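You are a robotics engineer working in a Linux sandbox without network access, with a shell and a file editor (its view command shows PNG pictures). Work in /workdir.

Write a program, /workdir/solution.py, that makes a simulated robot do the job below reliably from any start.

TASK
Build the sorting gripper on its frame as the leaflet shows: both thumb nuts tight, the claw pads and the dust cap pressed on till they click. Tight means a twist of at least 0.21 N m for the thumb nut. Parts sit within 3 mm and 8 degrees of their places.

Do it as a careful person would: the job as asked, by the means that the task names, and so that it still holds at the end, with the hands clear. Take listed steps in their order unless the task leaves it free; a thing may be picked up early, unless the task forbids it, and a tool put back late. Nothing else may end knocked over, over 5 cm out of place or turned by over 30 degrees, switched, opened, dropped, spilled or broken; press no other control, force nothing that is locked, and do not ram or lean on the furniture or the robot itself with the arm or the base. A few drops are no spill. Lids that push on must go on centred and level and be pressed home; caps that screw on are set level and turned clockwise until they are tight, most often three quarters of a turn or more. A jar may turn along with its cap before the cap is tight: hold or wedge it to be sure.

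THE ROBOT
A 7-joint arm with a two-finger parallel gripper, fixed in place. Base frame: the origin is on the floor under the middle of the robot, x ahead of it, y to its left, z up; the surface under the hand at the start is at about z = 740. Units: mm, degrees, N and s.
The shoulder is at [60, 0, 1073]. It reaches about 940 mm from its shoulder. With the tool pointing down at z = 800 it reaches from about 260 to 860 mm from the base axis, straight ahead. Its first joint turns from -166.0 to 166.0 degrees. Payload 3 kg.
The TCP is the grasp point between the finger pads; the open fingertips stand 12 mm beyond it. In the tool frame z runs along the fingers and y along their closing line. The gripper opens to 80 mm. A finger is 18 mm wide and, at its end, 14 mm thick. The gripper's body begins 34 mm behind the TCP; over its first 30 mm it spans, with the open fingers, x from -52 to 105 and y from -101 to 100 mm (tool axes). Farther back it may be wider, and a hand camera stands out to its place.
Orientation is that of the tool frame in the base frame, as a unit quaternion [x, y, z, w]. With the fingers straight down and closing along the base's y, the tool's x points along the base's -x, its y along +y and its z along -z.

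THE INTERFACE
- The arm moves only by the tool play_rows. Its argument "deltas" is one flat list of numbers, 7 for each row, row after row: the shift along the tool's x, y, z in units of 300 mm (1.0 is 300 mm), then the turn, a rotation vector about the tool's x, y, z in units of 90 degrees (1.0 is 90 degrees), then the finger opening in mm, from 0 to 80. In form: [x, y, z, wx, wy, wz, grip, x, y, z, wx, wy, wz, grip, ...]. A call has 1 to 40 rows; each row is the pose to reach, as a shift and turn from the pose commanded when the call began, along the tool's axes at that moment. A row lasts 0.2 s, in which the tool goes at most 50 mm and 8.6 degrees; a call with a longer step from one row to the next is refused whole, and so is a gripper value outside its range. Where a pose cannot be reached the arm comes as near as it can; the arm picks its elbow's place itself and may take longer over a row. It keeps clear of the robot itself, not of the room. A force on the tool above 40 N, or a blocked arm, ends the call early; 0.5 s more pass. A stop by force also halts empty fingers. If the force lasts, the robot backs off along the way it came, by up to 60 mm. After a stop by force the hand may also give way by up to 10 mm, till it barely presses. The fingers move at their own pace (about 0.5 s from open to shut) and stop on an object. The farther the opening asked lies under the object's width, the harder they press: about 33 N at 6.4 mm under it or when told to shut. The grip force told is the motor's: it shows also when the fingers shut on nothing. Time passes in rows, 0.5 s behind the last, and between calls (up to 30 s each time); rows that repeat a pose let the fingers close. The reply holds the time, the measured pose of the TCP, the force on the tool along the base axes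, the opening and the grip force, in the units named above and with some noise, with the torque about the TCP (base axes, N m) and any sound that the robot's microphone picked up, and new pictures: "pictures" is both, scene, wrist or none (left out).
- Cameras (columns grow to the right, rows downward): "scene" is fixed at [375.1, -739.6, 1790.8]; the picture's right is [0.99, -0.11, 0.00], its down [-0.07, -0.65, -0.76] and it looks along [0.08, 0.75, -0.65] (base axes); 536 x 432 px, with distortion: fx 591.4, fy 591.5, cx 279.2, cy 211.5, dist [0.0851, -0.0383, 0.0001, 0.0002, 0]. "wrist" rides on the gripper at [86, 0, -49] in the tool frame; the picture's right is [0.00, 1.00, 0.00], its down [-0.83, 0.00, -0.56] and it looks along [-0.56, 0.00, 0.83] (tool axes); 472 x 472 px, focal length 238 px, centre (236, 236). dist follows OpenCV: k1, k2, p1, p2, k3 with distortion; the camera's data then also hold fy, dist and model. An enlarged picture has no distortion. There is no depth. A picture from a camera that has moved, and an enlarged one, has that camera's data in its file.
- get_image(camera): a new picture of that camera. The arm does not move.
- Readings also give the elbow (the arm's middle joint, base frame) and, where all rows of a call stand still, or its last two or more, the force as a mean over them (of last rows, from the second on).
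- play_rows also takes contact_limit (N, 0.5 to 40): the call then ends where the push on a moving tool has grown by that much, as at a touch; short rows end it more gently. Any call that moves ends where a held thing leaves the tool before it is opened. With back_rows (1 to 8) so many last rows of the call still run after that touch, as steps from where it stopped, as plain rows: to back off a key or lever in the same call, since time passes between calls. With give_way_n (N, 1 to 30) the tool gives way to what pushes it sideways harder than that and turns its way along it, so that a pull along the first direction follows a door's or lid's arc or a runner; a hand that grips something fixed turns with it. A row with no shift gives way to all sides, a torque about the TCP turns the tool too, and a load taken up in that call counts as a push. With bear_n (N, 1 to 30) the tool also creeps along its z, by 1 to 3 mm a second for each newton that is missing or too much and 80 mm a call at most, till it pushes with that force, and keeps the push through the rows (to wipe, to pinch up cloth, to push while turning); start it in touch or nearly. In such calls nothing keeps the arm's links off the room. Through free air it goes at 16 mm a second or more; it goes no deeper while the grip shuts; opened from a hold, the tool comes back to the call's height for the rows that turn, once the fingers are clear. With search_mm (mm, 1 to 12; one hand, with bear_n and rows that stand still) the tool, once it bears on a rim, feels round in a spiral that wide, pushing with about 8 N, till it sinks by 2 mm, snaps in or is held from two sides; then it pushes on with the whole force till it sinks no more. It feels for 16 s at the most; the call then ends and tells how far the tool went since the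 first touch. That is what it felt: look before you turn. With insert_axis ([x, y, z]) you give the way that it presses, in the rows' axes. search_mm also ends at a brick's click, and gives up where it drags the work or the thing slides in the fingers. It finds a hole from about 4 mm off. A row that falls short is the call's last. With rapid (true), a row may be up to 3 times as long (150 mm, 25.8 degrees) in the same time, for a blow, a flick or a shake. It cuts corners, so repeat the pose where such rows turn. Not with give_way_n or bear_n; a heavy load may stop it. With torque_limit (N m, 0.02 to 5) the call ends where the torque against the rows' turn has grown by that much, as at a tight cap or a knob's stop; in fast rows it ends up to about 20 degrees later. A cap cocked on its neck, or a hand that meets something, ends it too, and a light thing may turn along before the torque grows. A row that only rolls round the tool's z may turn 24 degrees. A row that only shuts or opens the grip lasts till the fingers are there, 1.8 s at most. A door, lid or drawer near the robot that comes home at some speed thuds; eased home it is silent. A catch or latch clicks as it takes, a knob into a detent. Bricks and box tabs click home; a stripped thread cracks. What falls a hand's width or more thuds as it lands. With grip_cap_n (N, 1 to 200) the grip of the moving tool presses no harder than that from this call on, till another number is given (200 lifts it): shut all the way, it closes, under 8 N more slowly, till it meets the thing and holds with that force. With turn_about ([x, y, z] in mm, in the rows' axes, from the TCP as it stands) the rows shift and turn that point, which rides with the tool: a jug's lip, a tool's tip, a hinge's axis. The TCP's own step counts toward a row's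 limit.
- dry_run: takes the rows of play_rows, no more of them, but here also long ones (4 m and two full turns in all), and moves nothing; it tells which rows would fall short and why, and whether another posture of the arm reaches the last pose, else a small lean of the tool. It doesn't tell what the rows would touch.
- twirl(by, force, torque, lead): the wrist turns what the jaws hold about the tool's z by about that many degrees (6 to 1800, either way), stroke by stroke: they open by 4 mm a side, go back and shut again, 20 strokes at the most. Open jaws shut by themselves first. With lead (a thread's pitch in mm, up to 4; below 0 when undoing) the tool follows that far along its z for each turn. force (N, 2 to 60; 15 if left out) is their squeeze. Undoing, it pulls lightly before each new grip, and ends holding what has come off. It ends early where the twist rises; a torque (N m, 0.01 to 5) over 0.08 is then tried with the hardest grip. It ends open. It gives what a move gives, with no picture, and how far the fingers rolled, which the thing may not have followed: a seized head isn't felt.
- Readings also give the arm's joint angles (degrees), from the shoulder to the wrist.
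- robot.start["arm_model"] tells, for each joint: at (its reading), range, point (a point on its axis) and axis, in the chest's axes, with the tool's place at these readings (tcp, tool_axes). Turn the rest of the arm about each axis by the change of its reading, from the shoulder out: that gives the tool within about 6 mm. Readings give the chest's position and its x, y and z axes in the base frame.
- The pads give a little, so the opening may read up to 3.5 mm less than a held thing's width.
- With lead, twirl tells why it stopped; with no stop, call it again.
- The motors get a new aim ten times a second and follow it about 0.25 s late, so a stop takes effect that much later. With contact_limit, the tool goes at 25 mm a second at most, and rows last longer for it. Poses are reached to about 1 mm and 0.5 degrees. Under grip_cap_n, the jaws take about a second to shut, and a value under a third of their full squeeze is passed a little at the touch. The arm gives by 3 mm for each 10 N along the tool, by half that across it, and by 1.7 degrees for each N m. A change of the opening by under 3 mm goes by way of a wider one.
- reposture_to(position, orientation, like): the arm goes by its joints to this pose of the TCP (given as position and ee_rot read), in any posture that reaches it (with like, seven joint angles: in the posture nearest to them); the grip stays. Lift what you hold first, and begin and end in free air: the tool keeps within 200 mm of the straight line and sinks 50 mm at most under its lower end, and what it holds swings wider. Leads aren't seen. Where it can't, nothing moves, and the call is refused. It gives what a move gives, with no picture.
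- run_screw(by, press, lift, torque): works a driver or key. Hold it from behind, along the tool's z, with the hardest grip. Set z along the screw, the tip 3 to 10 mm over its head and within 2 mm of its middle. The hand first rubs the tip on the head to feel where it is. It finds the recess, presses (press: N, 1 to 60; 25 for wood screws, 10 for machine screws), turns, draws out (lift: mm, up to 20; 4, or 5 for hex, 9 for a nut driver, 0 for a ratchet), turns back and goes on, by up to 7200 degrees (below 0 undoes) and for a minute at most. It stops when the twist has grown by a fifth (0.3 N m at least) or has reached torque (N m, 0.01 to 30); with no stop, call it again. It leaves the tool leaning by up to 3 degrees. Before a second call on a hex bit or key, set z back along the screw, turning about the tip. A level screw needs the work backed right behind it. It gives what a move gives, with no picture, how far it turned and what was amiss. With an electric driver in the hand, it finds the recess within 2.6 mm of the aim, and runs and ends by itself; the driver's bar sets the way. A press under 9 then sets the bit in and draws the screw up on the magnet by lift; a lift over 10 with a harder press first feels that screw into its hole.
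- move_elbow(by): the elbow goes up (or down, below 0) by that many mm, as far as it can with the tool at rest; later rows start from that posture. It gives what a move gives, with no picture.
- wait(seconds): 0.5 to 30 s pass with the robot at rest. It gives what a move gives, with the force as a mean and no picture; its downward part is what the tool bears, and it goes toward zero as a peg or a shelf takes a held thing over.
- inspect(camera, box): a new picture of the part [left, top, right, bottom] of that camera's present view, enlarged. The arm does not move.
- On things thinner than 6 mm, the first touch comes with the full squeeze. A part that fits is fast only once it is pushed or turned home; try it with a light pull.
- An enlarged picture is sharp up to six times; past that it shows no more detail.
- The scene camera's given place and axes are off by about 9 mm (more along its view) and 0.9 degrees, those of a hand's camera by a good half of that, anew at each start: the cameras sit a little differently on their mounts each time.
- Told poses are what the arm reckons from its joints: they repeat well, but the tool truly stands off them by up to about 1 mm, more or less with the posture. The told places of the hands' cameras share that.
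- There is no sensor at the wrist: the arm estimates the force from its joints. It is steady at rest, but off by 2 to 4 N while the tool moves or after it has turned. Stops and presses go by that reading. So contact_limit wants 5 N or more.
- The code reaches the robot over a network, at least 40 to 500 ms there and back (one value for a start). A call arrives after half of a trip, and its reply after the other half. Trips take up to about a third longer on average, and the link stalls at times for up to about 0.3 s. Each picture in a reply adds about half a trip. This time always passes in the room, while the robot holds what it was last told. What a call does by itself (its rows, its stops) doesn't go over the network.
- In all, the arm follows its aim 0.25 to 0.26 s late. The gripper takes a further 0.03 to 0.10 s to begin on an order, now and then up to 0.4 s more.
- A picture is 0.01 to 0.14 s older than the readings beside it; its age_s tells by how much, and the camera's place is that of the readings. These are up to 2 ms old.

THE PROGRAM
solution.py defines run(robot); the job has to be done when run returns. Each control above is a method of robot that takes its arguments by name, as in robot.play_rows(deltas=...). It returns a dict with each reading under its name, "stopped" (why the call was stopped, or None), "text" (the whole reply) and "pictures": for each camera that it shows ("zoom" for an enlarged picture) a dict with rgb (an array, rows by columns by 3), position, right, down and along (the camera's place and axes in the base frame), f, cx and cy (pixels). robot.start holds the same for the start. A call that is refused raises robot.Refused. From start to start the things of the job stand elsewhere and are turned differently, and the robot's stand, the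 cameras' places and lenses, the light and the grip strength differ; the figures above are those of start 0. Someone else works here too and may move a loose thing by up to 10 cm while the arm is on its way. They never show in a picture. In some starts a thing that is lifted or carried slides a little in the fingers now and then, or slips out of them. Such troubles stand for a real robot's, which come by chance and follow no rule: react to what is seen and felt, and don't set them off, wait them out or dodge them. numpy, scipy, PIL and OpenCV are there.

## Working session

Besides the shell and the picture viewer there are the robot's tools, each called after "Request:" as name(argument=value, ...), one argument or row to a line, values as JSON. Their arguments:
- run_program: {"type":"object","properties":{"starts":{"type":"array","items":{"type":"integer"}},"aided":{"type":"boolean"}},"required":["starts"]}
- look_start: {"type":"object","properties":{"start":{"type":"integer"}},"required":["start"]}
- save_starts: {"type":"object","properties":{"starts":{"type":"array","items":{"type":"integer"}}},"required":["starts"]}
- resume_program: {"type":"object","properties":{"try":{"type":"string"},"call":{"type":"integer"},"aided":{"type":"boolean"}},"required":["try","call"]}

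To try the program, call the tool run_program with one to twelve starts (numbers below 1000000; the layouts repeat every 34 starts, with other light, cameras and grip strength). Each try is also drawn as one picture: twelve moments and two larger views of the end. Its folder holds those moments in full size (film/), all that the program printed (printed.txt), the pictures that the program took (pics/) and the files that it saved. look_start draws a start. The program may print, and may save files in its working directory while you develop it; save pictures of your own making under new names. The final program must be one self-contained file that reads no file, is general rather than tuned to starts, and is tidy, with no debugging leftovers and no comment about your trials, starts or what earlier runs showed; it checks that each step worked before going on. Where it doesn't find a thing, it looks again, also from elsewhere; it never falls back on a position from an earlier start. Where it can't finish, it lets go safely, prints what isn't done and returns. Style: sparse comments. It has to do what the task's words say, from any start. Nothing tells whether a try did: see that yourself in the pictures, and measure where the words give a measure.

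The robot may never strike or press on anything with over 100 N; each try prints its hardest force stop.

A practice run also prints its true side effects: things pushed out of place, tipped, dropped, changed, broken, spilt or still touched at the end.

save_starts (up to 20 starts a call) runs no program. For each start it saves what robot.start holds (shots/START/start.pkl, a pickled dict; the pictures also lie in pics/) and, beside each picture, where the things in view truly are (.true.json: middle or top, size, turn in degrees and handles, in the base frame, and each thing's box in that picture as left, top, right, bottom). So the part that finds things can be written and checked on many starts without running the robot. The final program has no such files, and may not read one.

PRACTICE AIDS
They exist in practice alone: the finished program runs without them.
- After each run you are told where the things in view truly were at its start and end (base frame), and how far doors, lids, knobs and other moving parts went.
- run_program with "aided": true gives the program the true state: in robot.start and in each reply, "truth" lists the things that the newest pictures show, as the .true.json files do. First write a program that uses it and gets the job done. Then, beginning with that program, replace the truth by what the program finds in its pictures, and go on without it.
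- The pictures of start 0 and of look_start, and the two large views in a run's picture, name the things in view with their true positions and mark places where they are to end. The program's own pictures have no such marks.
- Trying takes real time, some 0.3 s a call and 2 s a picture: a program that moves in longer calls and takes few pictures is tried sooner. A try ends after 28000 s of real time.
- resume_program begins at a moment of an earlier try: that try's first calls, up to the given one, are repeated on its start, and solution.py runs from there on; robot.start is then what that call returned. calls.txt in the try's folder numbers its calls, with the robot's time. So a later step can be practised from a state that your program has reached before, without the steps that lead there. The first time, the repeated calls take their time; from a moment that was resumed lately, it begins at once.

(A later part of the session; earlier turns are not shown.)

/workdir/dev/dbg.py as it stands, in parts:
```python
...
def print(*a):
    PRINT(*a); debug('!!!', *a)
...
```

Request:
run_program(
  starts=[147,167,142,165,157,159,161,164,158,136,139,145],
)

```text
start 147: the program ran to its end; ended at 1131 s after 568 calls; force stops 0; side effects: none; picture: runs/037_start147/film.png
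truly, at the start (base frame, mm): flanged bush middle [86.0, 529.0, 749.0], turned 61.0 degrees; left claw middle [212.0, 653.0, 755.0], turned 122.0 degrees; drive link middle [746.0, 361.0, 745.0], turned 151.0 degrees; post spacer middle [57.0, 697.0, 749.0], turned -142.0 degrees; flanged bush middle [427.0, 271.0, 749.0], turned 117.0 degrees; right claw middle [556.0, 458.0, 755.0], turned 135.0 degrees; drive link middle [594.0, 86.0, 745.0], turned -115.0 degrees; post spacer middle [-50.0, 683.0, 749.0], turned -39.0 degrees; drive yoke middle [553.0, 593.0, 755.0], turned 142.0 degrees; cover plate middle [-6.0, 818.0, 754.0], turned -123.0 degrees; claw pad middle [621.0, 214.0, 749.0], turned -82.0 degrees; thumb nut middle [610.0, 368.0, 748.0], turned 46.0 degrees; claw pad middle [389.0, 222.0, 749.0], turned -39.0 degrees; thumb nut middle [414.0, 342.0, 748.0], turned -10.0 degrees; dust cap middle [333.0, 361.0, 748.0], turned -72.0 degrees
truly, at the end (base frame, mm): left claw middle [243.0, 527.0, 784.0], turned -45.0 degrees; drive link middle [335.0, 609.0, 788.0], turned 176.0 degrees; right claw middle [316.0, 454.0, 784.0], turned -45.0 degrees; drive link middle [397.0, 546.0, 788.0], turned -86.0 degrees; cover plate middle [359.0, 571.0, 815.0], turned -45.0 degrees; claw pad middle [260.0, 414.0, 780.0], turned -46.0 degrees; thumb nut middle [350.0, 506.0, 815.0], turned 141.0 degrees; claw pad middle [204.0, 471.0, 780.0], turned -46.0 degrees; thumb nut middle [293.0, 562.0, 815.0], turned 75.0 degrees; dust cap middle [436.0, 648.0, 815.0], turned -130.0 degrees
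yoke: it is not where it was
yoke: it slipped out of the fingers
yoke: it slipped out of the fingers
right spacer: it slipped out of the fingers
The gripper is built.

start 167: the program ran to its end; ended at 938 s after 484 calls; force stops 0; side effects: none; picture: runs/037_start167/film.png
truly, at the start (base frame, mm): flanged bush middle [758.0, -402.0, 749.0], turned 109.0 degrees; left claw middle [662.0, 23.0, 755.0], turned 139.0 degrees; drive link middle [464.0, -679.0, 745.0], turned 49.0 degrees; post spacer middle [789.0, -330.0, 749.0], turned 96.0 degrees; flanged bush middle [577.0, -555.0, 749.0], turned 50.0 degrees; right claw middle [425.0, -450.0, 755.0], turned -138.0 degrees; drive link middle [405.0, -527.0, 745.0], turned 139.0 degrees; post spacer middle [729.0, -207.0, 749.0], turned -151.0 degrees; drive yoke middle [204.0, -743.0, 755.0], turned 97.0 degrees; cover plate middle [924.0, -159.0, 754.0], turned 138.0 degrees; claw pad middle [275.0, -460.0, 749.0], turned 20.0 degrees; thumb nut middle [515.0, -604.0, 748.0], turned -166.0 degrees; claw pad middle [346.0, -601.0, 749.0], turned -57.0 degrees; thumb nut middle [302.0, -309.0, 748.0], turned -1.0 degrees; dust cap middle [199.0, -466.0, 748.0], turned -13.0 degrees
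truly, at the end (base frame, mm): left claw middle [528.0, -242.0, 784.0], turned -135.0 degrees; drive link middle [547.0, -397.0, 788.0], turned 4.0 degrees; right claw middle [454.0, -316.0, 784.0], turned -135.0 degrees; drive link middle [610.0, -335.0, 788.0], turned 85.0 degrees; cover plate middle [572.0, -359.0, 815.0], turned -135.0 degrees; claw pad middle [472.0, -203.0, 780.0], turned 44.0 degrees; thumb nut middle [506.0, -350.0, 815.0], turned -109.0 degrees; claw pad middle [414.0, -260.0, 780.0], turned -135.0 degrees; thumb nut middle [562.0, -293.0, 815.0], turned 104.0 degrees; dust cap middle [648.0, -436.0, 815.0], turned -2.0 degrees
The gripper is built.

start 142: the program ran to its end; ended at 710 s after 211 calls; force stops 0; side effects: none; picture: runs/037_start142/film.png
truly, at the start (base frame, mm): flanged bush middle [840.0, 356.0, 749.0], turned 120.0 degrees; left claw middle [560.0, 368.0, 755.0], turned 97.0 degrees; drive link middle [460.0, -219.0, 745.0], turned 41.0 degrees; post spacer middle [469.0, 560.0, 749.0], turned -2.0 degrees; flanged bush middle [546.0, -169.0, 749.0], turned -18.0 degrees; right claw middle [511.0, -44.0, 755.0], turned -108.0 degrees; drive link middle [708.0, -101.0, 745.0], turned -3.0 degrees; post spacer middle [529.0, 514.0, 749.0], turned -167.0 degrees; drive yoke middle [771.0, 25.0, 755.0], turned 151.0 degrees; cover plate middle [646.0, 582.0, 754.0], turned 101.0 degrees; claw pad middle [640.0, -361.0, 749.0], turned 125.0 degrees; thumb nut middle [730.0, -36.0, 748.0], turned -3.0 degrees; claw pad middle [464.0, -320.0, 749.0], turned -173.0 degrees; thumb nut middle [704.0, -192.0, 748.0], turned -28.0 degrees; dust cap middle [541.0, -286.0, 748.0], turned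 -108.0 degrees
truly, at the end (base frame, mm): flanged bush middle [937.0, 369.0, 749.0], turned 120.0 degrees; left claw middle [560.0, 368.0, 755.0], turned 97.0 degrees; drive link middle [460.0, -219.0, 745.0], turned 41.0 degrees; post spacer middle [469.0, 560.0, 749.0], turned -2.0 degrees; flanged bush middle [546.0, -169.0, 749.0], turned -18.0 degrees; right claw middle [511.0, -44.0, 755.0], turned -108.0 degrees; drive link middle [708.0, -101.0, 745.0], turned -3.0 degrees; post spacer middle [529.0, 514.0, 749.0], turned -167.0 degrees; drive yoke middle [771.0, 25.0, 755.0], turned 151.0 degrees; cover plate middle [646.0, 582.0, 754.0], turned 101.0 degrees; claw pad middle [640.0, -361.0, 749.0], turned 125.0 degrees; thumb nut middle [730.0, -36.0, 748.0], turned -3.0 degrees; claw pad middle [464.0, -320.0, 749.0], turned -173.0 degrees; thumb nut middle [704.0, -192.0, 748.0], turned -28.0 degrees; dust cap middle [541.0, -286.0, 748.0], turned -108.0 degrees
left bush: it is not where it was
left bush: the hand cannot get at it
left bush: the hand cannot get at it
left bush: the hand cannot get at it
left bush: the hand cannot get at it
left bush: the hand cannot get at it
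left bush: the hand cannot get at it
left bush: the hand cannot get at it
Stopped: gave up on the left bush
Not done: left bush, right bush, left claw, right claw, yoke, left link, right link, left spacer, right spacer, cover, left nut, right nut, cap, left pad, right pad

start 165: the program ran to its end; ended at 956 s after 495 calls; force stops 0; side effects: none; picture: runs/037_start165/film.png
truly, at the start (base frame, mm): flanged bush middle [724.0, 277.0, 749.0], turned 35.0 degrees; left claw middle [535.0, 305.0, 755.0], turned -91.0 degrees; drive link middle [592.0, -229.0, 745.0], turned -104.0 degrees; post spacer middle [720.0, 331.0, 749.0], turned -97.0 degrees; flanged bush middle [766.0, -93.0, 749.0], turned 84.0 degrees; right claw middle [588.0, -69.0, 755.0], turned -92.0 degrees; drive link middle [722.0, -165.0, 745.0], turned -149.0 degrees; post spacer middle [491.0, 517.0, 749.0], turned 92.0 degrees; drive yoke middle [811.0, -164.0, 755.0], turned -68.0 degrees; cover plate middle [779.0, 511.0, 754.0], turned -57.0 degrees; claw pad middle [438.0, -41.0, 749.0], turned -10.0 degrees; thumb nut middle [442.0, -95.0, 748.0], turned -8.0 degrees; claw pad middle [596.0, -346.0, 749.0], turned -42.0 degrees; thumb nut middle [514.0, -246.0, 748.0], turned -95.0 degrees; dust cap middle [566.0, -140.0, 748.0], turned -137.0 degrees
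truly, at the end (base frame, mm): left claw middle [545.0, 152.0, 784.0], turned -90.0 degrees; drive link middle [667.0, 56.0, 788.0], turned -131.0 degrees; right claw middle [544.0, 48.0, 784.0], turned -90.0 degrees; drive link middle [668.0, 144.0, 788.0], turned 130.0 degrees; cover plate middle [658.0, 100.0, 815.0], turned -90.0 degrees; claw pad middle [477.0, 141.0, 780.0], turned -90.0 degrees; thumb nut middle [605.0, 140.0, 815.0], turned 146.0 degrees; claw pad middle [477.0, 59.0, 780.0], turned -90.0 degrees; thumb nut middle [605.0, 60.0, 815.0], turned -17.0 degrees; dust cap middle [767.0, 100.0, 815.0], turned -139.0 degrees
left nut: it slipped out of the fingers
The gripper is built.

start 157: the program ran to its end; ended at 953 s after 493 calls; force stops 0; side effects: none; picture: runs/037_start157/film.png
truly, at the start (base frame, mm): flanged bush middle [748.0, 251.0, 749.0], turned -43.0 degrees; left claw middle [548.0, 273.0, 755.0], turned -89.0 degrees; drive link middle [410.0, -187.0, 745.0], turned 48.0 degrees; post spacer middle [418.0, 341.0, 749.0], turned -152.0 degrees; flanged bush middle [649.0, -191.0, 749.0], turned -93.0 degrees; right claw middle [629.0, -81.0, 755.0], turned -100.0 degrees; drive link middle [530.0, -446.0, 745.0], turned -108.0 degrees; post spacer middle [480.0, 374.0, 749.0], turned 67.0 degrees; drive yoke middle [560.0, -210.0, 755.0], turned 67.0 degrees; cover plate middle [691.0, 424.0, 754.0], turned -3.0 degrees; claw pad middle [511.0, -347.0, 749.0], turned -31.0 degrees; thumb nut middle [753.0, -283.0, 748.0], turned -36.0 degrees; claw pad middle [426.0, -42.0, 749.0], turned 149.0 degrees; thumb nut middle [593.0, -380.0, 748.0], turned 65.0 degrees; dust cap middle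 [495.0, -205.0, 748.0], turned 47.0 degrees
truly, at the end (base frame, mm): left claw middle [494.0, 152.0, 784.0], turned -90.0 degrees; drive link middle [618.0, 144.0, 788.0], turned -50.0 degrees; right claw middle [495.0, 48.0, 784.0], turned -89.0 degrees; drive link middle [618.0, 56.0, 788.0], turned 49.0 degrees; cover plate middle [608.0, 100.0, 815.0], turned -90.0 degrees; claw pad middle [427.0, 59.0, 780.0], turned -90.0 degrees; thumb nut middle [555.0, 140.0, 815.0], turned 61.0 degrees; claw pad middle [427.0, 141.0, 780.0], turned 90.0 degrees; thumb nut middle [555.0, 60.0, 815.0], turned 147.0 degrees; dust cap middle [717.0, 100.0, 815.0], turned 48.0 degrees
left claw: it slipped out of the fingers
left claw: it slipped out of the fingers
The gripper is built.

start 159: the program ran to its end; ended at 783 s after 443 calls; force stops 1, the hardest at 40 N; side effects: none; picture: runs/037_start159/film.png
truly, at the start (base frame, mm): flanged bush middle [212.0, 504.0, 749.0], turned -21.0 degrees; left claw middle [18.0, 565.0, 755.0], turned -118.0 degrees; drive link middle [439.0, 113.0, 745.0], turned -13.0 degrees; post spacer middle [257.0, 551.0, 749.0], turned 19.0 degrees; flanged bush middle [779.0, 424.0, 749.0], turned -116.0 degrees; right claw middle [443.0, 263.0, 755.0], turned -48.0 degrees; drive link middle [716.0, 318.0, 745.0], turned 72.0 degrees; post spacer middle [309.0, 655.0, 749.0], turned 53.0 degrees; drive yoke middle [579.0, 129.0, 755.0], turned -56.0 degrees; cover plate middle [164.0, 732.0, 754.0], turned -115.0 degrees; claw pad middle [717.0, 219.0, 749.0], turned 25.0 degrees; thumb nut middle [609.0, 57.0, 748.0], turned -45.0 degrees; claw pad middle [728.0, 19.0, 749.0], turned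 -94.0 degrees; thumb nut middle [581.0, 375.0, 748.0], turned -135.0 degrees; dust cap middle [623.0, 328.0, 748.0], turned -92.0 degrees
truly, at the end (base frame, mm): left claw middle [278.0, 422.0, 784.0], turned -45.0 degrees; drive link middle [433.0, 441.0, 788.0], turned 94.0 degrees; right claw middle [351.0, 348.0, 784.0], turned -45.0 degrees; drive link middle [370.0, 503.0, 788.0], turned -5.0 degrees; cover plate middle [394.0, 466.0, 815.0], turned -45.0 degrees; claw pad middle [238.0, 366.0, 780.0], turned -45.0 degrees; thumb nut middle [385.0, 400.0, 815.0], turned 48.0 degrees; claw pad middle [296.0, 308.0, 780.0], turned -46.0 degrees; thumb nut middle [329.0, 456.0, 815.0], turned -41.0 degrees; dust cap middle [472.0, 542.0, 815.0], turned -97.0 degrees; leaflet middle [598.0, 676.0, 873.0], turned -40.0 degrees
The gripper is built.

start 161: the program ran to its end; ended at 1078 s after 477 calls; force stops 0; side effects: none; picture: runs/037_start161/film.png
truly, at the start (base frame, mm): flanged bush middle [655.0, 223.0, 749.0], turned -98.0 degrees; left claw middle [577.0, 331.0, 755.0], turned 72.0 degrees; drive link middle [346.0, -237.0, 745.0], turned -159.0 degrees; post spacer middle [412.0, 340.0, 749.0], turned -2.0 degrees; flanged bush middle [697.0, -72.0, 749.0], turned 119.0 degrees; right claw middle [493.0, -60.0, 755.0], turned 80.0 degrees; drive link middle [350.0, -349.0, 745.0], turned -88.0 degrees; post spacer middle [331.0, 282.0, 749.0], turned 5.0 degrees; drive yoke middle [509.0, -193.0, 755.0], turned 101.0 degrees; cover plate middle [634.0, 547.0, 754.0], turned 34.0 degrees; claw pad middle [584.0, -262.0, 749.0], turned 172.0 degrees; thumb nut middle [459.0, -266.0, 748.0], turned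 151.0 degrees; claw pad middle [425.0, -358.0, 749.0], turned -127.0 degrees; thumb nut middle [677.0, -174.0, 748.0], turned -66.0 degrees; dust cap middle [506.0, -359.0, 748.0], turned -133.0 degrees
truly, at the end (base frame, mm): left claw middle [445.0, 151.0, 784.0], turned -90.0 degrees; drive link middle [568.0, 144.0, 788.0], turned 131.0 degrees; right claw middle [445.0, 48.0, 784.0], turned -90.0 degrees; drive link middle [568.0, 56.0, 788.0], turned 49.0 degrees; cover plate middle [558.0, 100.0, 815.0], turned -90.0 degrees; claw pad middle [378.0, 140.0, 780.0], turned 89.0 degrees; thumb nut middle [505.0, 60.0, 815.0], turned -122.0 degrees; claw pad middle [377.0, 60.0, 780.0], turned -91.0 degrees; thumb nut middle [505.0, 140.0, 815.0], turned 28.0 degrees; dust cap middle [667.0, 100.0, 815.0], turned -114.0 degrees
left pad: it is not where it was
The gripper is built.

start 164: the program ran to its end; ended at 1338 s after 692 calls; force stops 0; side effects: none; picture: runs/037_start164/film.png
truly, at the start (base frame, mm): flanged bush middle [617.0, 361.0, 749.0], turned 4.0 degrees; left claw middle [570.0, 277.0, 755.0], turned -91.0 degrees; drive link middle [652.0, -397.0, 745.0], turned -23.0 degrees; post spacer middle [478.0, 557.0, 749.0], turned 143.0 degrees; flanged bush middle [724.0, -47.0, 749.0], turned 53.0 degrees; right claw middle [581.0, -144.0, 755.0], turned 9.0 degrees; drive link middle [381.0, -260.0, 745.0], turned 51.0 degrees; post spacer middle [373.0, 245.0, 749.0], turned -99.0 degrees; drive yoke middle [462.0, -327.0, 755.0], turned -164.0 degrees; cover plate middle [704.0, 493.0, 754.0], turned 164.0 degrees; claw pad middle [413.0, -116.0, 749.0], turned -179.0 degrees; thumb nut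 middle [685.0, -109.0, 748.0], turned 92.0 degrees; claw pad middle [555.0, -298.0, 749.0], turned -40.0 degrees; thumb nut middle [678.0, -203.0, 748.0], turned -1.0 degrees; dust cap middle [373.0, -45.0, 748.0], turned 122.0 degrees
truly, at the end (base frame, mm): left claw middle [494.0, 152.0, 784.0], turned -90.0 degrees; drive link middle [618.0, 56.0, 788.0], turned 49.0 degrees; post spacer middle [555.0, 60.0, 792.0], turned 66.0 degrees; right claw middle [495.0, 49.0, 784.0], turned -90.0 degrees; drive link middle [617.0, 145.0, 788.0], turned -50.0 degrees; post spacer middle [555.0, 140.0, 792.0], turned -158.0 degrees; cover plate middle [607.0, 100.0, 815.0], turned -90.0 degrees; claw pad middle [427.0, 141.0, 780.0], turned 90.0 degrees; thumb nut middle [555.0, 140.0, 815.0], turned 178.0 degrees; claw pad middle [427.0, 60.0, 780.0], turned -90.0 degrees; thumb nut middle [555.0, 60.0, 815.0], turned 57.0 degrees; dust cap middle [717.0, 100.0, 815.0], turned 113.0 degrees; leaflet middle [892.0, 35.0, 873.0], turned -88.0 degrees
right bush: it slipped out of the fingers
right bush: it slipped out of the fingers
yoke: it is not where it was
left pad: it slipped out of the fingers
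The gripper is built.

start 158: the program ran to its end; ended at 856 s after 415 calls; force stops 0; side effects: none; picture: runs/037_start158/film.png
truly, at the start (base frame, mm): flanged bush middle [685.0, 378.0, 749.0], turned -89.0 degrees; left claw middle [463.0, 328.0, 755.0], turned -75.0 degrees; drive link middle [743.0, -72.0, 745.0], turned 89.0 degrees; post spacer middle [405.0, 512.0, 749.0], turned 110.0 degrees; flanged bush middle [648.0, -116.0, 749.0], turned -42.0 degrees; right claw middle [531.0, -1.0, 755.0], turned -67.0 degrees; drive link middle [577.0, -130.0, 745.0], turned -119.0 degrees; post spacer middle [607.0, 317.0, 749.0], turned 77.0 degrees; drive yoke middle [376.0, -7.0, 755.0], turned -72.0 degrees; cover plate middle [556.0, 489.0, 754.0], turned -90.0 degrees; claw pad middle [473.0, -178.0, 749.0], turned -62.0 degrees; thumb nut middle [557.0, -223.0, 748.0], turned -40.0 degrees; claw pad middle [496.0, -283.0, 749.0], turned 31.0 degrees; thumb nut middle [692.0, -20.0, 748.0], turned 88.0 degrees; dust cap middle [704.0, -92.0, 748.0], turned -16.0 degrees
truly, at the end (base frame, mm): left claw middle [495.0, 202.0, 784.0], turned -90.0 degrees; drive link middle [618.0, 194.0, 788.0], turned -49.0 degrees; right claw middle [495.0, 98.0, 784.0], turned -90.0 degrees; drive link middle [618.0, 105.0, 788.0], turned -130.0 degrees; cover plate middle [608.0, 150.0, 815.0], turned -90.0 degrees; claw pad middle [427.0, 191.0, 780.0], turned -91.0 degrees; thumb nut middle [555.0, 110.0, 815.0], turned 61.0 degrees; claw pad middle [427.0, 110.0, 780.0], turned 89.0 degrees; thumb nut middle [555.0, 190.0, 815.0], turned -178.0 degrees; dust cap middle [717.0, 150.0, 815.0], turned -26.0 degrees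; leaflet middle [902.0, 156.0, 873.0], turned -80.0 degrees
The gripper is built.

start 136: the program ran to its end; ended at 812 s after 464 calls; force stops 0; side effects: none; picture: runs/037_start136/film.png
truly, at the start (base frame, mm): flanged bush middle [419.0, 631.0, 749.0], turned -6.0 degrees; left claw middle [269.0, 509.0, 755.0], turned -45.0 degrees; drive link middle [626.0, 319.0, 745.0], turned -141.0 degrees; post spacer middle [137.0, 419.0, 749.0], turned -53.0 degrees; flanged bush middle [554.0, 347.0, 749.0], turned -13.0 degrees; right claw middle [462.0, 197.0, 755.0], turned -50.0 degrees; drive link middle [826.0, 66.0, 745.0], turned 139.0 degrees; post spacer middle [22.0, 501.0, 749.0], turned 3.0 degrees; drive yoke middle [652.0, 56.0, 755.0], turned -133.0 degrees; cover plate middle [185.0, 673.0, 754.0], turned -97.0 degrees; claw pad middle [494.0, 26.0, 749.0], turned 153.0 degrees; thumb nut middle [602.0, 205.0, 748.0], turned -73.0 degrees; claw pad middle [753.0, 315.0, 749.0], turned 90.0 degrees; thumb nut middle [477.0, 91.0, 748.0], turned 109.0 degrees; dust cap middle [636.0, 129.0, 748.0], turned -31.0 degrees
truly, at the end (base frame, mm): left claw middle [313.0, 386.0, 784.0], turned -45.0 degrees; drive link middle [405.0, 468.0, 788.0], turned 176.0 degrees; right claw middle [386.0, 313.0, 784.0], turned -45.0 degrees; drive link middle [468.0, 405.0, 788.0], turned -86.0 degrees; cover plate middle [430.0, 431.0, 815.0], turned -45.0 degrees; claw pad middle [273.0, 331.0, 780.0], turned 134.0 degrees; thumb nut middle [364.0, 421.0, 815.0], turned 16.0 degrees; claw pad middle [330.0, 273.0, 780.0], turned 135.0 degrees; thumb nut middle [421.0, 364.0, 815.0], turned 163.0 degrees; dust cap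 middle [507.0, 507.0, 815.0], turned -16.0 degrees
right pad: it slipped out of the fingers
The gripper is built.

start 139: the program ran to its end; ended at 901 s after 478 calls; force stops 1, the hardest at 40 N; side effects: none; picture: runs/037_start139/film.png
truly, at the start (base frame, mm): flanged bush middle [343.0, 288.0, 749.0], turned 153.0 degrees; left claw middle [494.0, 229.0, 755.0], turned -86.0 degrees; drive link middle [447.0, -470.0, 745.0], turned 78.0 degrees; post spacer middle [325.0, 413.0, 749.0], turned 65.0 degrees; flanged bush middle [676.0, -399.0, 749.0], turned -55.0 degrees; right claw middle [523.0, -119.0, 755.0], turned -82.0 degrees; drive link middle [531.0, -221.0, 745.0], turned -3.0 degrees; post spacer middle [565.0, 318.0, 749.0], turned -75.0 degrees; drive yoke middle [518.0, -354.0, 755.0], turned -13.0 degrees; cover plate middle [497.0, 514.0, 754.0], turned 101.0 degrees; claw pad middle [597.0, -386.0, 749.0], turned 6.0 degrees; thumb nut middle [604.0, -310.0, 748.0], turned -165.0 degrees; claw pad middle [346.0, -122.0, 749.0], turned 95.0 degrees; thumb nut middle [782.0, -204.0, 748.0], turned -163.0 degrees; dust cap middle [368.0, -170.0, 748.0], turned 96.0 degrees
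truly, at the end (base frame, mm): left claw middle [444.0, 102.0, 784.0], turned -90.0 degrees; drive link middle [568.0, 6.0, 788.0], turned -130.0 degrees; right claw middle [445.0, -2.0, 784.0], turned -90.0 degrees; cover plate middle [558.0, 50.0, 815.0], turned -90.0 degrees; claw pad middle [378.0, 9.0, 780.0], turned 89.0 degrees; thumb nut middle [505.0, 10.0, 815.0], turned -103.0 degrees; claw pad middle [377.0, 90.0, 780.0], turned 90.0 degrees; thumb nut middle [505.0, 90.0, 815.0], turned -60.0 degrees; dust cap middle [667.0, 50.0, 815.0], turned 124.0 degrees
right nut: it is not seen on its seat
The gripper is built.

start 145: the program ran to its end; ended at 890 s after 466 calls; force stops 0; side effects: none; picture: runs/037_start145/film.png
truly, at the start (base frame, mm): flanged bush middle [90.0, 634.0, 749.0], turned -54.0 degrees; left claw middle [242.0, 598.0, 755.0], turned 168.0 degrees; drive link middle [739.0, 97.0, 745.0], turned -110.0 degrees; post spacer middle [10.0, 580.0, 749.0], turned -63.0 degrees; flanged bush middle [715.0, 344.0, 749.0], turned 44.0 degrees; right claw middle [517.0, 366.0, 755.0], turned -49.0 degrees; drive link middle [838.0, 296.0, 745.0], turned 152.0 degrees; post spacer middle [122.0, 488.0, 749.0], turned 168.0 degrees; drive yoke middle [542.0, 265.0, 755.0], turned 157.0 degrees; cover plate middle [156.0, 812.0, 754.0], turned -73.0 degrees; claw pad middle [485.0, 223.0, 749.0], turned -9.0 degrees; thumb nut middle [649.0, 357.0, 748.0], turned 17.0 degrees; claw pad middle [416.0, 213.0, 749.0], turned 48.0 degrees; thumb nut middle [687.0, 412.0, 748.0], turned 59.0 degrees; dust cap middle [684.0, 277.0, 748.0], turned -116.0 degrees
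truly, at the end (base frame, mm): left claw middle [313.0, 457.0, 784.0], turned -45.0 degrees; drive link middle [468.0, 477.0, 788.0], turned -86.0 degrees; post spacer middle [421.0, 436.0, 792.0], turned -127.0 degrees; right claw middle [386.0, 383.0, 784.0], turned -45.0 degrees; drive link middle [405.0, 539.0, 788.0], turned 176.0 degrees; cover plate middle [429.0, 501.0, 815.0], turned -44.0 degrees; claw pad middle [331.0, 343.0, 780.0], turned -45.0 degrees; thumb nut middle [364.0, 492.0, 815.0], turned 102.0 degrees; claw pad middle [273.0, 402.0, 780.0], turned -46.0 degrees; thumb nut middle [421.0, 435.0, 815.0], turned 131.0 degrees; dust cap middle [507.0, 578.0, 815.0], turned -111.0 degrees; leaflet middle [686.0, 640.0, 873.0], turned -38.0 degrees
left bush: it is not where it was
The gripper is built.
```

```bash
cd /workdir && python3 - <<'E'
for r in ('037_start139','037_start159','028_start128','028_start134'):
    L=[l.split() for l in open(f'runs/{r}/calls.txt')]
    L=[l for l in L if l[0].isdigit()]
    t=[float(l[1]) for l in L]; d=[0]+[b-a for a,b in zip(t,t[1:])]
    print(r)
    i=0
    while i<len(L)-6:
        if all(4.5<x<7.5 and L[k][3]=='play_rows' for k,x in zip(range(i,i+4),d[i:i+4])):
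            j=i
            while L[j][3]=='play_rows': j+=1
            print(' ',L[i][0],' '.join(f'{x:.1f}' for x in d[i:j]),L[j+1][:4]); i=j
        i+=1
E
ls runs/037_start139/pics | grep png | tr '\n' ' ' | tail -c 700
```

```text
037_start139
  259 5.9 5.5 5.6 6.3 5.7 5.7 5.7 5.7 6.0 6.2 5.7 6.2 6.2 6.0 3.3 1.1 0.9 0.9 0.9 0.9 0.9 0.8 0.9 0.9 0.9 0.9 1.0 0.9 1.0 0.9 0.9 1.3 1.0 1.7 ['294', '559.3', 's', 'inspect']
  314 6.2 5.4 6.2 6.2 5.9 6.2 5.7 5.7 6.4 5.9 6.0 5.9 5.9 6.2 5.7 3.1 1.1 0.8 0.9 1.1 0.9 0.9 0.9 1.0 0.9 0.9 0.9 0.9 0.9 0.8 0.9 0.9 1.3 1.1 1.7 ['350', '703.3', 's', 'inspect']
037_start159
  270 5.6 5.7 5.5 5.4 5.6 5.3 5.6 5.6 5.7 5.4 5.6 5.4 5.6 6.0 2.8 1.0 0.9 0.8 0.8 0.8 0.9 0.8 0.9 0.8 0.8 0.8 0.9 0.8 0.8 0.9 0.8 1.0 1.0 1.7 ['305', '542.3', 's', 'inspect']
  325 6.0 5.3 5.6 5.2 5.6 5.6 5.7 5.8 5.6 5.7 5.4 5.6 5.5 3.0 1.0 0.9 0.8 0.8 0.9 0.8 0.8 0.9 0.8 0.8 1.6 0.8 0.9 0.8 0.8 0.9 2.0 3.7 1.6 2.4 1.1 0.8 0.8 0.9 0.8 0.8 0.8 0.9 0.8 0.8 0.9 0.8 0.8 0.9 0.8 0.8 1.1 1.0 1.6 ['379', '691.6', 's', 'inspect']
028_start128
  369 5.4 5.5 5.5 5.6 5.7 5.5 5.6 5.6 5.5 5.6 5.6 5.3 5.4 5.5 2.9 0.7 0.8 0.7 0.8 0.8 0.7 0.8 0.7 0.8 0.7 0.8 0.8 0.7 0.8 0.8 0.9 1.0 1.5 ['403', '739.9', 's', 'inspect']
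  437 5.6 5.6 5.5 5.4 5.5 5.6 5.7 5.4 5.5 5.6 5.4 5.5 5.4 5.6 2.8 0.8 0.7 0.8 0.8 0.8 0.7 0.8 0.8 0.7 0.8 0.7 0.9 0.7 0.8 0.8 1.1 1.1 1.6 ['471', '888.0', 's', 'inspect']
028_start134
  395 6.4 6.2 5.9 6.7 5.9 5.9 6.0 6.0 6.0 5.7 6.7 6.0 6.5 6.0 3.1 1.2 1.2 1.1 1.2 1.2 1.1 1.2 1.2 1.1 1.2 1.2 1.2 1.1 1.2 1.1 1.6 1.4 2.0 ['429', '1032.7', 's', 'inspect']
  452 6.2 6.5 6.4 6.7 6.3 5.9 6.3 6.0 6.5 6.0 6.5 6.6 6.5 6.0 3.2 1.2 1.2 1.1 1.2 1.2 1.2 1.1 1.2 1.2 1.1 1.2 1.2 1.3 1.1 1.2 1.6 1.3 2.0 ['486', '1194.3', 's', 'inspect']
zoom.png 171_zoom.png 172_wrist.png 181_zoom.png 184_zoom.png 193_zoom.png 194_wrist.png 203_zoom.png 206_zoom.png 215_zoom.png 216_wrist.png 224_zoom.png 228_zoom.png 236_zoom.png 237_wrist.png 246_zoom.png 250_zoom.png 260_wrist.png 261_wrist.png 270_zoom.png 273_zoom.png 281_zoom.png 282_wrist.png 330_zoom.png 333_zoom.png 341_zoom.png 342_wrist.png 390_zoom.png 393_wrist.png 394_zoom.png 395_zoom.png 396_zoom.png 397_zoom.png 400_wrist.png 403_wrist.png 406_wrist.png 410_zoom.png 413_zoom.png 416_zoom.png 420_zoom.png 451_zoom.png 457_zoom.png 466_zoom.png 467_wrist.png 477_zoom.png 482_zoom.png 490_zoom.png 491_wrist.png 500_zoom.png 503_zoom.png 511_zoom.png 512_wrist.png 520_zoom.png 
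```

```bash
cd /workdir && python3 - <<'E'
import cv2, numpy as np
im=[cv2.resize(cv2.imread(f'runs/037_start139/pics/{n}_zoom.png'),(330,330)) for n in (330,390,451)]
cv2.imwrite('/tmp/m.png',np.hstack(im))
E
sed -n '375,415p' runs/037_start139/calls.txt | awk '{printf "%s:%s:%s ", $1,$2,substr($4,1,4)}'
```

```text
375:746.9:insp 376:758.8:play 377:760.0:play 378:761.2:wait 379:761.4:insp 380:762.9:play 381:764.8:play 382:765.9:play 383:767.2:play 384:768.3:play 385:771.1:play 386:772.2:play 387:774.0:play 388:776.5:play 389:777.6:play 390:778.5:play 391:779.4:play 392:780.3:play 393:781.2:play 394:782.1:play 395:783.0:play 396:783.9:play 397:784.7:play 398:785.7:play 399:786.6:play 400:787.5:play 401:788.4:play 402:789.3:play 403:790.2:play 404:791.1:play 405:792.4:play 406:793.5:play 407:795.2:play 408:796.4:wait 409:796.5:insp 410:800.1:play 411:801.3:wait 412:802.7:repo 413:805.8:play 414:807.0:wait 415:807.2:insp 
```

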